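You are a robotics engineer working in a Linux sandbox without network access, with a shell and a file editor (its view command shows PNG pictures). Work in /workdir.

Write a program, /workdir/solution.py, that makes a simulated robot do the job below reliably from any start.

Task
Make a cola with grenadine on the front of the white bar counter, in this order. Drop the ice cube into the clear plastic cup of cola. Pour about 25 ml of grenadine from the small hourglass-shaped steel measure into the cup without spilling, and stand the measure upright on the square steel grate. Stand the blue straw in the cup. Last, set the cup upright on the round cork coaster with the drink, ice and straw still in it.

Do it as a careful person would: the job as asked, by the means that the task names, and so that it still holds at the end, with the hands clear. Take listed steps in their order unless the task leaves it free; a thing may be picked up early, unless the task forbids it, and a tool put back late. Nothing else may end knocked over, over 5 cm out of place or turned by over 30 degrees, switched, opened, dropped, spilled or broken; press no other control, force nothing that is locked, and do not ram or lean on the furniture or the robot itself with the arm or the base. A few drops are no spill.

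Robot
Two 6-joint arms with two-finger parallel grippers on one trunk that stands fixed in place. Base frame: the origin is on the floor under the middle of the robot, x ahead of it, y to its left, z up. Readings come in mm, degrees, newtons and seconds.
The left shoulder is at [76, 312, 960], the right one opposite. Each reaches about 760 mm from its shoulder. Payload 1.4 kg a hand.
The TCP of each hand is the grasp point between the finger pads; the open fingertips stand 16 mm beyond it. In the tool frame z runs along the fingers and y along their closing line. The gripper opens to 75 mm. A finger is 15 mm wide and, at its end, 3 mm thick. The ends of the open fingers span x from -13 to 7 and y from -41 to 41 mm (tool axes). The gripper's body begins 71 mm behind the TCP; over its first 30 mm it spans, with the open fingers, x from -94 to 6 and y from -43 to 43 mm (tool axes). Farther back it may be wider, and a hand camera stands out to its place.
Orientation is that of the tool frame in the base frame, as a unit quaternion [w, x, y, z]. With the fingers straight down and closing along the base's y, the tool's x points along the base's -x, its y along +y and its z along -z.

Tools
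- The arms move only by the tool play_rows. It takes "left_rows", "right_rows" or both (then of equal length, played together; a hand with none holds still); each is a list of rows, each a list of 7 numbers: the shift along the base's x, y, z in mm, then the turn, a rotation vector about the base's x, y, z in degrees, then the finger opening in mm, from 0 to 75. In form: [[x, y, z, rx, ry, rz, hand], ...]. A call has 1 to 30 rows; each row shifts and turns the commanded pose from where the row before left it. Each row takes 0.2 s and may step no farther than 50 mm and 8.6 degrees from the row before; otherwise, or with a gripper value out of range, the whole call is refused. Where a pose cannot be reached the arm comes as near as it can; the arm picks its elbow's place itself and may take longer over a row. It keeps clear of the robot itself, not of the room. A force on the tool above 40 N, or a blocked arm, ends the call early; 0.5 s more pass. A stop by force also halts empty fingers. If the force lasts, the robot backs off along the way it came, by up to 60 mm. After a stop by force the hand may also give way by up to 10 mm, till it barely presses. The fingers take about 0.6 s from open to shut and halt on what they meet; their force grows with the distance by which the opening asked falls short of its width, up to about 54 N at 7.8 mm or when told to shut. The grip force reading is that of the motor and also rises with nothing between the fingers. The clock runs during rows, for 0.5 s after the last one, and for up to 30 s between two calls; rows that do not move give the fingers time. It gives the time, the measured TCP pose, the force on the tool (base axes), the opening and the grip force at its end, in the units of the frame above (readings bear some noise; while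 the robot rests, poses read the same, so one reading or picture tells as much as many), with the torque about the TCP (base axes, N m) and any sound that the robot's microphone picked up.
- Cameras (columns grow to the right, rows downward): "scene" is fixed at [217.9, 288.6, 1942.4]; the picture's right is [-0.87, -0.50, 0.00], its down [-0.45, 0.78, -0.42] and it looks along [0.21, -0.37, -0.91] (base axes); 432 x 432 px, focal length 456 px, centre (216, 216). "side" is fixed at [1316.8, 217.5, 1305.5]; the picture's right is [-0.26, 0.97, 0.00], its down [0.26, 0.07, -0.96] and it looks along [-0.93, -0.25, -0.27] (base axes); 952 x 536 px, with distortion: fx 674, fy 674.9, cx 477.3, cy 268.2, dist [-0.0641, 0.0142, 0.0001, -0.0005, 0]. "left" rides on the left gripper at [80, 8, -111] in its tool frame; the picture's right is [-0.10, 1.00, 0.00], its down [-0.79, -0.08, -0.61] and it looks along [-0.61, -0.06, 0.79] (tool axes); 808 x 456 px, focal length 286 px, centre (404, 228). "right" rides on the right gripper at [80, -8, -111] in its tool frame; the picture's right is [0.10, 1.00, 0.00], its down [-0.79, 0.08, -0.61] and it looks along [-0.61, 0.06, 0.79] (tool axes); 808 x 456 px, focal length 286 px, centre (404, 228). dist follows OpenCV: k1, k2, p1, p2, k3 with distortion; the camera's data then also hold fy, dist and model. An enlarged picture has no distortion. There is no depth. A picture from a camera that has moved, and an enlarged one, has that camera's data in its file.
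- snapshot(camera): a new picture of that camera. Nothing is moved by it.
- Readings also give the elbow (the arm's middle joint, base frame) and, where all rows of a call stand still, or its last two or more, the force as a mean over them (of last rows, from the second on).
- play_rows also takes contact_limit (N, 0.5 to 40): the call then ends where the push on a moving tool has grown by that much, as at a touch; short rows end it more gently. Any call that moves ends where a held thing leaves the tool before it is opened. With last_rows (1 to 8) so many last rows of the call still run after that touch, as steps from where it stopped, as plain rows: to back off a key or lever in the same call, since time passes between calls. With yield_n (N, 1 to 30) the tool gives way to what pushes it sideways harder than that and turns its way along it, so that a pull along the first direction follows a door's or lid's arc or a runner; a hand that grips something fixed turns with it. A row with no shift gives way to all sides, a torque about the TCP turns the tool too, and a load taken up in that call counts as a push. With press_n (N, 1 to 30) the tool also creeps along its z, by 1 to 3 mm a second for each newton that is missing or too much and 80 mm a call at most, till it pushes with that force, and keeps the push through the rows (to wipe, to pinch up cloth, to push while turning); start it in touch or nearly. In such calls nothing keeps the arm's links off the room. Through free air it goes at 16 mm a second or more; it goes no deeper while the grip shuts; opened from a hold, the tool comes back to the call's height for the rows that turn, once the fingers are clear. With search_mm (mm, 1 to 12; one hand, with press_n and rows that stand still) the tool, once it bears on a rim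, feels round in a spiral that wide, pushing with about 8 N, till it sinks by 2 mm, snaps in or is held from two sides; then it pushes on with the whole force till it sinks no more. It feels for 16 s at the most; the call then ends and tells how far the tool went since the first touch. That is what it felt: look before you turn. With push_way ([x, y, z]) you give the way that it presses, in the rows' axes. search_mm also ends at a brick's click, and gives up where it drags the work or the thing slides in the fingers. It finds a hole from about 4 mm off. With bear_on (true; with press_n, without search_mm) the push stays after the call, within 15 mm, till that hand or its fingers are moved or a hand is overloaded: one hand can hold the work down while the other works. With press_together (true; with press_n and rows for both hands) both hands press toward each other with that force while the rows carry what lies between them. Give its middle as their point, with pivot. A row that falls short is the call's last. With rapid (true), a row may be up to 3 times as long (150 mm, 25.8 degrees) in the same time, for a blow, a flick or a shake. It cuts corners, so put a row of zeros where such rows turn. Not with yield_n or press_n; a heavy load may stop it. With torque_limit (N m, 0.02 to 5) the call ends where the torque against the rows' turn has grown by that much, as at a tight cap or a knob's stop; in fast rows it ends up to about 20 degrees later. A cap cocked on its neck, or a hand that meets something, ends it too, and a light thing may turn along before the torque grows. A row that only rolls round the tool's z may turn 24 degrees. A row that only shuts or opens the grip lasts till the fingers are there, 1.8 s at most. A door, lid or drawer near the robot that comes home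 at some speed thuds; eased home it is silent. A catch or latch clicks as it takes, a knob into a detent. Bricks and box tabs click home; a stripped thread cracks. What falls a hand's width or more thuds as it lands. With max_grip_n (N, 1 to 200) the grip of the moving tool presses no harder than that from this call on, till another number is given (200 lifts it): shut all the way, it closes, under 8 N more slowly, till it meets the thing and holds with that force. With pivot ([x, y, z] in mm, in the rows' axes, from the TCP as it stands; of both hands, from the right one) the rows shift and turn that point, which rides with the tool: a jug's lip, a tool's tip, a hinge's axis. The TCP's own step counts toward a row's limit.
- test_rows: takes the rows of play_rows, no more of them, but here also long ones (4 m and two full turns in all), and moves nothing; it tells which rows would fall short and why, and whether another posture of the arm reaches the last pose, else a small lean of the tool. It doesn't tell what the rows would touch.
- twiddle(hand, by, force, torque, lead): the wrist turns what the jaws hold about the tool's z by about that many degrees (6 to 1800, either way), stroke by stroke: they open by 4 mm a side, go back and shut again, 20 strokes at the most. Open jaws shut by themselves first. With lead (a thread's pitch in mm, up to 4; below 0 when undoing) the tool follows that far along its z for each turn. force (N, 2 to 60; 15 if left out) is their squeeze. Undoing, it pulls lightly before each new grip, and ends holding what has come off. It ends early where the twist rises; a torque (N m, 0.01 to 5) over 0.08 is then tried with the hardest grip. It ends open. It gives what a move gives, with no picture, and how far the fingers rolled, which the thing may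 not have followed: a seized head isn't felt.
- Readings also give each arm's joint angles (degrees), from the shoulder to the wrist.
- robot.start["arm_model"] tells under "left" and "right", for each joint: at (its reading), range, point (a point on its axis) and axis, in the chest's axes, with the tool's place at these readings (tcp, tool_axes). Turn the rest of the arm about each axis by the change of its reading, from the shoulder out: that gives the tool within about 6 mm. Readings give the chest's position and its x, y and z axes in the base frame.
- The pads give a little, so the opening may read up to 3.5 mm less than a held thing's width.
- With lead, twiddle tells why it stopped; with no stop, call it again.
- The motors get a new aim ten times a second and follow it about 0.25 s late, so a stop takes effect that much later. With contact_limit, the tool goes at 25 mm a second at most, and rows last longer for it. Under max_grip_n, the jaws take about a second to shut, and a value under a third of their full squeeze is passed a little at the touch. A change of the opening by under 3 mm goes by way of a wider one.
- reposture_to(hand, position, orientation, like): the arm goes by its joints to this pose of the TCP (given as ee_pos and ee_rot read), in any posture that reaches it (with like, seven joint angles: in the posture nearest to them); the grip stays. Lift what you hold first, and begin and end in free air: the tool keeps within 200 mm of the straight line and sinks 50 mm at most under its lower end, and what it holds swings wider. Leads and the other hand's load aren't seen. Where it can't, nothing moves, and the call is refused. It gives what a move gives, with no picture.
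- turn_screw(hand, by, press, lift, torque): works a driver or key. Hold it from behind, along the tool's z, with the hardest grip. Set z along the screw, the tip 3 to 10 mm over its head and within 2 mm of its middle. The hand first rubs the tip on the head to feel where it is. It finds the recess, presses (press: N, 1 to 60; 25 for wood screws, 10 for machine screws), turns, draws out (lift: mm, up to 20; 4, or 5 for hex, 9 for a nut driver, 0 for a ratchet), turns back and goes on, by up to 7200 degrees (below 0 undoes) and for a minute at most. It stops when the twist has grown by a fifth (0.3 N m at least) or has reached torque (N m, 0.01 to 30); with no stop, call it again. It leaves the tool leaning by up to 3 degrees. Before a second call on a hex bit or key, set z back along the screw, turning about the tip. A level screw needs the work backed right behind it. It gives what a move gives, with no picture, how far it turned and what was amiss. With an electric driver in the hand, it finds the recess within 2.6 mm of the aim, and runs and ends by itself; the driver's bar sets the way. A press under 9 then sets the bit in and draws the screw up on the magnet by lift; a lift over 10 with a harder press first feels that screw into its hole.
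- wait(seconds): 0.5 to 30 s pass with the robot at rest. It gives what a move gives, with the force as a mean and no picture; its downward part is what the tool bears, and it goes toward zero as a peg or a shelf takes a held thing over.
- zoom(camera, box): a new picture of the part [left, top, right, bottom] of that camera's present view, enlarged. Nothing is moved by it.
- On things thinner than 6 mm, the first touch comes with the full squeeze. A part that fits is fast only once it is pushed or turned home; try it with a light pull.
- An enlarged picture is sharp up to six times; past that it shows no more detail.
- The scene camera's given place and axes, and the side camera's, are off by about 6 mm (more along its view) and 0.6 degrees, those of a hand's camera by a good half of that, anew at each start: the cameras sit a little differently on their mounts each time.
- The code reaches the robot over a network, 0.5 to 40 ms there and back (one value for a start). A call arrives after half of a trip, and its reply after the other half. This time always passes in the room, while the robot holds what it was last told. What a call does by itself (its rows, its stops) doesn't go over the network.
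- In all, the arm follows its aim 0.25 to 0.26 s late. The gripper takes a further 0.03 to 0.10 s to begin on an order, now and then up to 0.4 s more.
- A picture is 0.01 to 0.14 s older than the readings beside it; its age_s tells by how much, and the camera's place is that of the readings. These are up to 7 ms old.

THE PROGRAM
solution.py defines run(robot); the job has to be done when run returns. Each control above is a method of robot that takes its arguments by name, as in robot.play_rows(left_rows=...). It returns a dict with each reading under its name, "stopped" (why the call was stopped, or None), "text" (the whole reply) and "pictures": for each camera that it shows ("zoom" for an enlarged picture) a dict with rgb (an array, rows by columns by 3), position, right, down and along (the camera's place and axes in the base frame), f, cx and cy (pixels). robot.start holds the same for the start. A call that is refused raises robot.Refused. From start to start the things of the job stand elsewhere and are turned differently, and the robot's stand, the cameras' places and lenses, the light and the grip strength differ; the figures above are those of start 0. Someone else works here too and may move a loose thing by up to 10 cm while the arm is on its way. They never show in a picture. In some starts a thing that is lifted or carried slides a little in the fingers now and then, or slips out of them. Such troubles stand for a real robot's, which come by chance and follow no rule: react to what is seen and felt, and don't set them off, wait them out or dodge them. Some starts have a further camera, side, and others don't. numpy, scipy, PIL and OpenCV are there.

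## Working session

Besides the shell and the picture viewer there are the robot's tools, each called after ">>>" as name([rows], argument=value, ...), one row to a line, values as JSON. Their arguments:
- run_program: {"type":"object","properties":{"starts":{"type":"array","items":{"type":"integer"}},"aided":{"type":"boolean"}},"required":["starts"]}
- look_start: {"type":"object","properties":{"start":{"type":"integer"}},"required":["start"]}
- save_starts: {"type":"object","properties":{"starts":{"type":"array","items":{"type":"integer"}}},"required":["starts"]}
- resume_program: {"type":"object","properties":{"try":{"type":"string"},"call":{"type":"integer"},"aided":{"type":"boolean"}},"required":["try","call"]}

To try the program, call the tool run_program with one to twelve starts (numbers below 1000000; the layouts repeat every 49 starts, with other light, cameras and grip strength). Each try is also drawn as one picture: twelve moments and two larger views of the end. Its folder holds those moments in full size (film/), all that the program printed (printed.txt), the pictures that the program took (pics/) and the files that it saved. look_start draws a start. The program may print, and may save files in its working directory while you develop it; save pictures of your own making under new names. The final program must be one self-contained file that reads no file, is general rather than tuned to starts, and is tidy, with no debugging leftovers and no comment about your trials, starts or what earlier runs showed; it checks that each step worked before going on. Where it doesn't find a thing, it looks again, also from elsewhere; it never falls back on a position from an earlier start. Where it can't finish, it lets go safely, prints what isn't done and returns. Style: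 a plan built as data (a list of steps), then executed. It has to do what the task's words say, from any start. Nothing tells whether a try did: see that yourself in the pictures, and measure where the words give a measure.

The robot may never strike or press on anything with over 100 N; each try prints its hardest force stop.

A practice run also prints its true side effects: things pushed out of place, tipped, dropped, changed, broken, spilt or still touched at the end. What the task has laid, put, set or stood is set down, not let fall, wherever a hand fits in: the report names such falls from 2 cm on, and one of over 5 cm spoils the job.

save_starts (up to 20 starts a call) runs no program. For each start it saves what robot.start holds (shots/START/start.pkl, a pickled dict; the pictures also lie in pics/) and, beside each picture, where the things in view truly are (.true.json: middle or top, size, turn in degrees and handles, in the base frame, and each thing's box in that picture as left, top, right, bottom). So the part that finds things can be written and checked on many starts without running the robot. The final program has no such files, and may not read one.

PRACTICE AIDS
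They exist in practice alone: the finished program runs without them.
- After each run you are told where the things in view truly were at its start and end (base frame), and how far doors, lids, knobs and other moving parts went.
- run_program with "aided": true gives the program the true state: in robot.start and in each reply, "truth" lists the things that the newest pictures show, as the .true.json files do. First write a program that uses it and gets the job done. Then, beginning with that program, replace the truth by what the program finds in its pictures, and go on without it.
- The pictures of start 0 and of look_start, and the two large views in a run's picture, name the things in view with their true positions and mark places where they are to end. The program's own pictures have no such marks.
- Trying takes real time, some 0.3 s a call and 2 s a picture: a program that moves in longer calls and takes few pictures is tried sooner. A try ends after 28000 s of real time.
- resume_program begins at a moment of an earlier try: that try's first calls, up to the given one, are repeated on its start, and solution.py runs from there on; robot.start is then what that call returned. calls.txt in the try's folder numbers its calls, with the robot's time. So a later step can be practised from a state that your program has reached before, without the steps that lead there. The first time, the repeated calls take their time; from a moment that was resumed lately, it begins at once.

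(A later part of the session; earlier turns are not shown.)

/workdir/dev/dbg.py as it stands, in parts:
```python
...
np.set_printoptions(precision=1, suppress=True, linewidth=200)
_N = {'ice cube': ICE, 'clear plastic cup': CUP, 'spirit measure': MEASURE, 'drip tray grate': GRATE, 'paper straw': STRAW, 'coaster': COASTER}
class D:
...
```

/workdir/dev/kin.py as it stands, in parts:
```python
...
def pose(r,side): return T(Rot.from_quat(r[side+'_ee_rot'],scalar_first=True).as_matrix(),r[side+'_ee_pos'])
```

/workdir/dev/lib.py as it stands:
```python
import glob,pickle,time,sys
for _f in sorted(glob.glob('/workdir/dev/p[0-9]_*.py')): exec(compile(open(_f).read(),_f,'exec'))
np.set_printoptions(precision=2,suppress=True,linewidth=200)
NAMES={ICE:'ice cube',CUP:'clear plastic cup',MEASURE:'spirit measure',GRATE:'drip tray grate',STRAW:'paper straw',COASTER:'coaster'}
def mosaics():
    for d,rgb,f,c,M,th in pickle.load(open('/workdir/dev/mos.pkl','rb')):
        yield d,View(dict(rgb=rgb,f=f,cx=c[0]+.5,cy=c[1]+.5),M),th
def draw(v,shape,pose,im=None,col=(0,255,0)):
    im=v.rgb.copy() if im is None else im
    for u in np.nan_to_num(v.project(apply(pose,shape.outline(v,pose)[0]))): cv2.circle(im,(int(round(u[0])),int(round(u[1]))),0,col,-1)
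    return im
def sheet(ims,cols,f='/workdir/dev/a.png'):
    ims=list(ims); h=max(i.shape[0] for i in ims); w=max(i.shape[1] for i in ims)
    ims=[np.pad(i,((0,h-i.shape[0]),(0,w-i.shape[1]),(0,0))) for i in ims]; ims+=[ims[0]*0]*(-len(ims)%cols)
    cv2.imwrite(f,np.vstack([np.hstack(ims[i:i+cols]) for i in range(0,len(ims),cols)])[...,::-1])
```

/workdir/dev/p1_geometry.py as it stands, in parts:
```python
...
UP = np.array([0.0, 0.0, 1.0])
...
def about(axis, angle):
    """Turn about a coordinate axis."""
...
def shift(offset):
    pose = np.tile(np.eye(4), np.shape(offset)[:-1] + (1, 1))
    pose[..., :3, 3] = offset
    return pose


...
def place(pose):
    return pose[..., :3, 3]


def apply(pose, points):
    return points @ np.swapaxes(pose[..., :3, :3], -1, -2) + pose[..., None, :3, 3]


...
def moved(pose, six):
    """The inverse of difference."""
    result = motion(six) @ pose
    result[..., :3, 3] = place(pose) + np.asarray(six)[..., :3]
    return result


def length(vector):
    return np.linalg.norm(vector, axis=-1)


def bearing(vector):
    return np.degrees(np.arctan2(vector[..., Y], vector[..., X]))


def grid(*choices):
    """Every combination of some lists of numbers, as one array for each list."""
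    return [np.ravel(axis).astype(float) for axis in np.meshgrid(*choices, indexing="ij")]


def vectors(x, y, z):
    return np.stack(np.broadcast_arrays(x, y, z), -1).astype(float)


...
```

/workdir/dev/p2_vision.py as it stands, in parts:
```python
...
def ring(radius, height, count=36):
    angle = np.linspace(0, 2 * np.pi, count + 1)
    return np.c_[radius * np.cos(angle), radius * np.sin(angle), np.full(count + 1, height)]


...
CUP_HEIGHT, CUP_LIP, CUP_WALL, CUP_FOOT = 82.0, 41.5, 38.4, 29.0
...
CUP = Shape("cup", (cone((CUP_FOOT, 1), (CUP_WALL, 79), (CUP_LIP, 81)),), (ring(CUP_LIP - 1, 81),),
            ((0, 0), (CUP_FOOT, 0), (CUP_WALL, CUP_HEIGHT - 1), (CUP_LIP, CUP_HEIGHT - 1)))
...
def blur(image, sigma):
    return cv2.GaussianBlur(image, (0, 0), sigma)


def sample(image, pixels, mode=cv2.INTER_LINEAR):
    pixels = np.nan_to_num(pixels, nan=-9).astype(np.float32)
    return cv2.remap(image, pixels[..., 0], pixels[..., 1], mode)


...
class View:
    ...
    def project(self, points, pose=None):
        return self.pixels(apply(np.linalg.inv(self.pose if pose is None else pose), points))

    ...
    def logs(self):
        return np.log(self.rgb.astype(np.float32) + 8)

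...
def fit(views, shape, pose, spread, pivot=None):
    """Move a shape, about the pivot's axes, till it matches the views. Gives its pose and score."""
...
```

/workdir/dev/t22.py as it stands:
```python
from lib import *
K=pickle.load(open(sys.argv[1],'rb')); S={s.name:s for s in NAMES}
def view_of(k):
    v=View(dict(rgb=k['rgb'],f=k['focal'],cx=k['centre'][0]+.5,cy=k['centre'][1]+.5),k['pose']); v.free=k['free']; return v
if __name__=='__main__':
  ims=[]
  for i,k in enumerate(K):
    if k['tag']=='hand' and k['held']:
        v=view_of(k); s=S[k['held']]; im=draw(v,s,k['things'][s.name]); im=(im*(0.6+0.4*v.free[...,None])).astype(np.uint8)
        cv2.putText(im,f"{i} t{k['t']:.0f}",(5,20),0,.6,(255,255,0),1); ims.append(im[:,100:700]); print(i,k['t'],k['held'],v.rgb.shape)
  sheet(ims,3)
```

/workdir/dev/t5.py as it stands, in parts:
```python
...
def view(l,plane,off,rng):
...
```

View /workdir/dev/a.png

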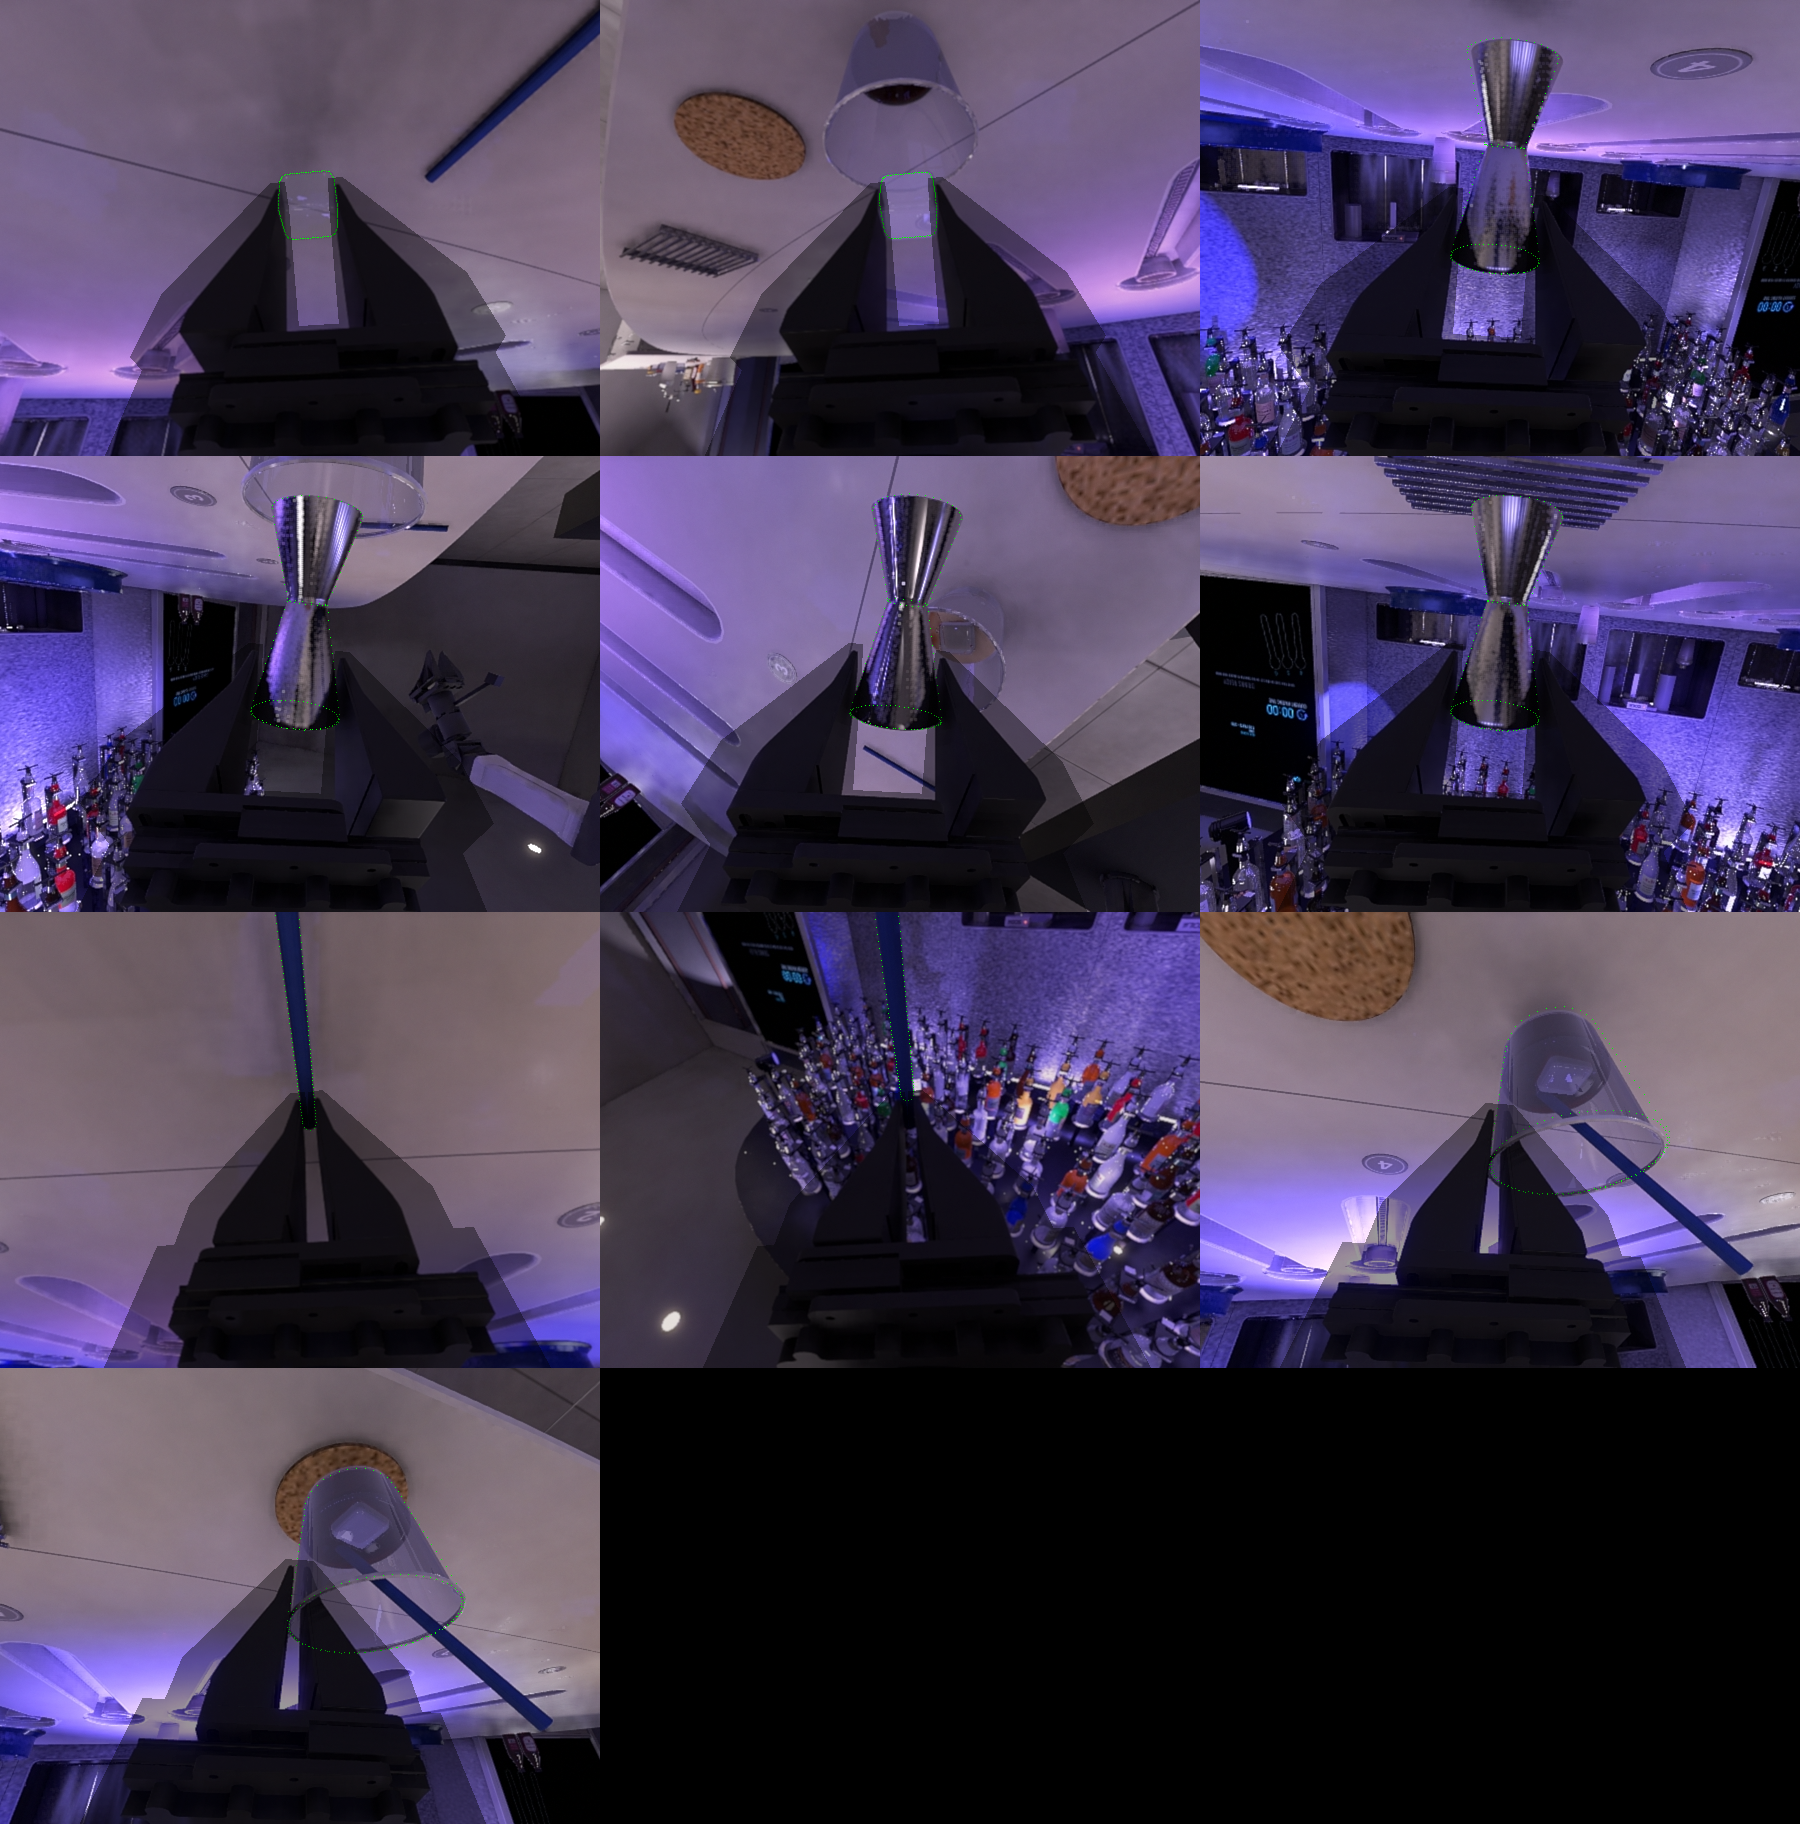

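```bash
cd /workdir/dev; rm -f a.png; cat > t23.py <<'E'
from t22 import *
K=pickle.load(open(sys.argv[1],'rb'))
for name,ids,ref in (('measure',(22,24,27,28),22),('cup',(53,55),53)):
  s=S[name]; k=K[ref]; hold=np.linalg.inv(k['tool'])@k['things'][name]
  # make upright at ref
  p=k['things'][name].copy(); ax=np.cross(p[:3,Z],UP); p=moved(p,np.r_[0,0,0,np.degrees(ax)]); hold=np.linalg.inv(k['tool'])@p
  for i in ids:
    k=K[i]; v=view_of(k); T=k['tool']; row=[]
    for ry in range(-12,13,2):
        p0=T@about(Y,ry)@hold
        p,sc=fit([v],s,p0,(3,1.5,3,0,0,0),pivot=T); row.append(sc)
    print(name,i,np.array(row))
E
python t23.py ../runs/013_start0/keep.pkl
```

```text
measure 22 [0.33 0.34 0.35 0.36 0.37 0.38 0.39 0.38 0.37 0.36 0.34 0.33 0.3 ]
measure 24 [0.34 0.35 0.35 0.36 0.37 0.39 0.38 0.37 0.37 0.34 0.3  0.26 0.24]
measure 27 [0.31 0.35 0.37 0.38 0.43 0.46 0.45 0.44 0.42 0.41 0.37 0.33 0.29]
measure 28 [0.33 0.35 0.36 0.36 0.37 0.37 0.37 0.36 0.37 0.35 0.32 0.28 0.28]
cup 53 [0.32 0.35 0.37 0.41 0.43 0.51 0.67 0.68 0.58 0.58 0.53 0.44 0.39]
cup 55 [0.31 0.33 0.35 0.37 0.41 0.46 0.6  0.63 0.6  0.51 0.47 0.43 0.4 ]
```

```bash
cd /workdir/dev; rm -f a.png; cat > t24.py <<'E'
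from t22 import *
def level(view,cup):
    heights=np.arange(6,45,0.25)
    away=bearing(place(cup)-place(view.pose))
    wall=apply(shift(place(cup))@about(Z,away+np.arange(-70,71,4)),vectors(CUP_FOOT+(CUP_WALL-CUP_FOOT)*heights/CUP_HEIGHT,0,heights))
    prof=np.median(sample(blur(view.logs.mean(2),1.5),view.project(wall)),0)
    rise=prof[8:]-prof[:-8]
    return heights[4:-4][np.argmax(rise)],rise.max(),wall[:,np.argmax(rise)+4]
def ice(view,cup):
    g=view.logs.mean(2); x,y=grid(*[range(-14,15,2)]*2); keep=np.hypot(x,y)<=14; spots=place(cup)+vectors(x,y,20)[keep]
    cube=vectors(*grid(*[range(-9,10,2)]*2),0)
    inside=np.median(sample(g,view.project(spots[:,None]+cube)),1)
    dark=np.percentile(sample(g,view.project(place(cup)+ring(25,12))[None]),20)
    inside2=sample(g,view.project(spots[:,None]+cube)).mean(1)
    b=np.argmax(inside2); return inside[b]-dark,inside2[b]-dark,spots[b]
if __name__=='__main__':
  ims=[]
  for f in sys.argv[1:]:
   K=pickle.load(open(f,'rb'))
   for i,k in enumerate(K):
    if k['tag']=='scene' and 'cup' in k['things']:
        v=view_of(k); cup=k['things']['cup']; u=v.project(place(cup)[None]+UP*40)[0]
        if np.abs(u-216).max()>40 or v.focal<1500: continue
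        cup,sc=fit([v],CUP,cup,(3,3,0,0,0,0))
        h,r,w=level(v,cup); a,a2,sp=ice(v,cup); t=k['truth'].get('ice cube')
        print(i,int(k['t']),'cup %.2f level %.1f rise %.2f ice %.2f %.2f'%(sc,h,r,a,a2),sp-place(cup),np.subtract(t['centre'],k['truth']['cup']['centre']), 'tan %.2f'%(length((place(cup)-place(v.pose))[:2])/(v.pose[2,3]-900)))
        im=np.clip(v.rgb*1.5,0,255).astype(np.uint8)
        for p in v.project(w): cv2.circle(im,(int(p[0]),int(p[1])),1,(255,0,0),-1)
        p=v.project(sp[None])[0]; cv2.circle(im,(int(p[0]),int(p[1])),3,(0,255,0),-1); cv2.putText(im,f"{i} t{k['t']:.0f}",(5,20),0,.6,(255,255,0),1); ims.append(im[40:400,40:400])
  sheet(ims,5)
E
python t24.py ../runs/013_start0/keep.pkl
```

```text
1 79 cup 0.73 level 7.0 rise 0.51 ice -0.05 0.34 [-6. 12. 20.] [ 72. 175. -29.] tan 0.35
12 117 cup 0.70 level 10.8 rise 0.76 ice 1.80 1.86 [ 2. -2. 20.] [  5.  -5. -25.] tan 0.35
15 117 cup 0.70 level 10.8 rise 0.76 ice 1.76 1.82 [ 2. -2. 20.] [  5.  -5. -25.] tan 0.35
25 139 cup 0.69 level 9.8 rise 0.67 ice 1.78 1.83 [  8. -10.  20.] [  5.  -5. -25.] tan 0.35
31 187 cup 0.73 level 21.2 rise 0.84 ice 1.65 1.69 [-6. -4. 20.] [ -5.  -2. -23.] tan 0.35
35 187 cup 0.73 level 21.0 rise 0.83 ice 1.65 1.68 [-6. -4. 20.] [ -5.  -2. -23.] tan 0.35
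43 214 cup 0.74 level 22.5 rise 0.68 ice 1.34 1.34 [-8. -2. 20.] [ -5.  -2. -23.] tan 0.35
45 234 cup 0.68 level 21.2 rise 0.86 ice 1.60 1.62 [-8. -6. 20.] [ -6.  -6. -23.] tan 0.36
49 234 cup 0.69 level 21.2 rise 0.85 ice 1.61 1.63 [-8. -6. 20.] [ -6.  -6. -23.] tan 0.36
57 275 cup 0.68 level 22.2 rise 0.92 ice 2.20 2.05 [-12.   6.  20.] [ -6.  -5. -22.] tan 0.45
58 275 cup 0.73 level 22.2 rise 0.80 ice 2.23 2.02 [-12.   6.  20.] [ -6.  -5. -22.] tan 0.45
```

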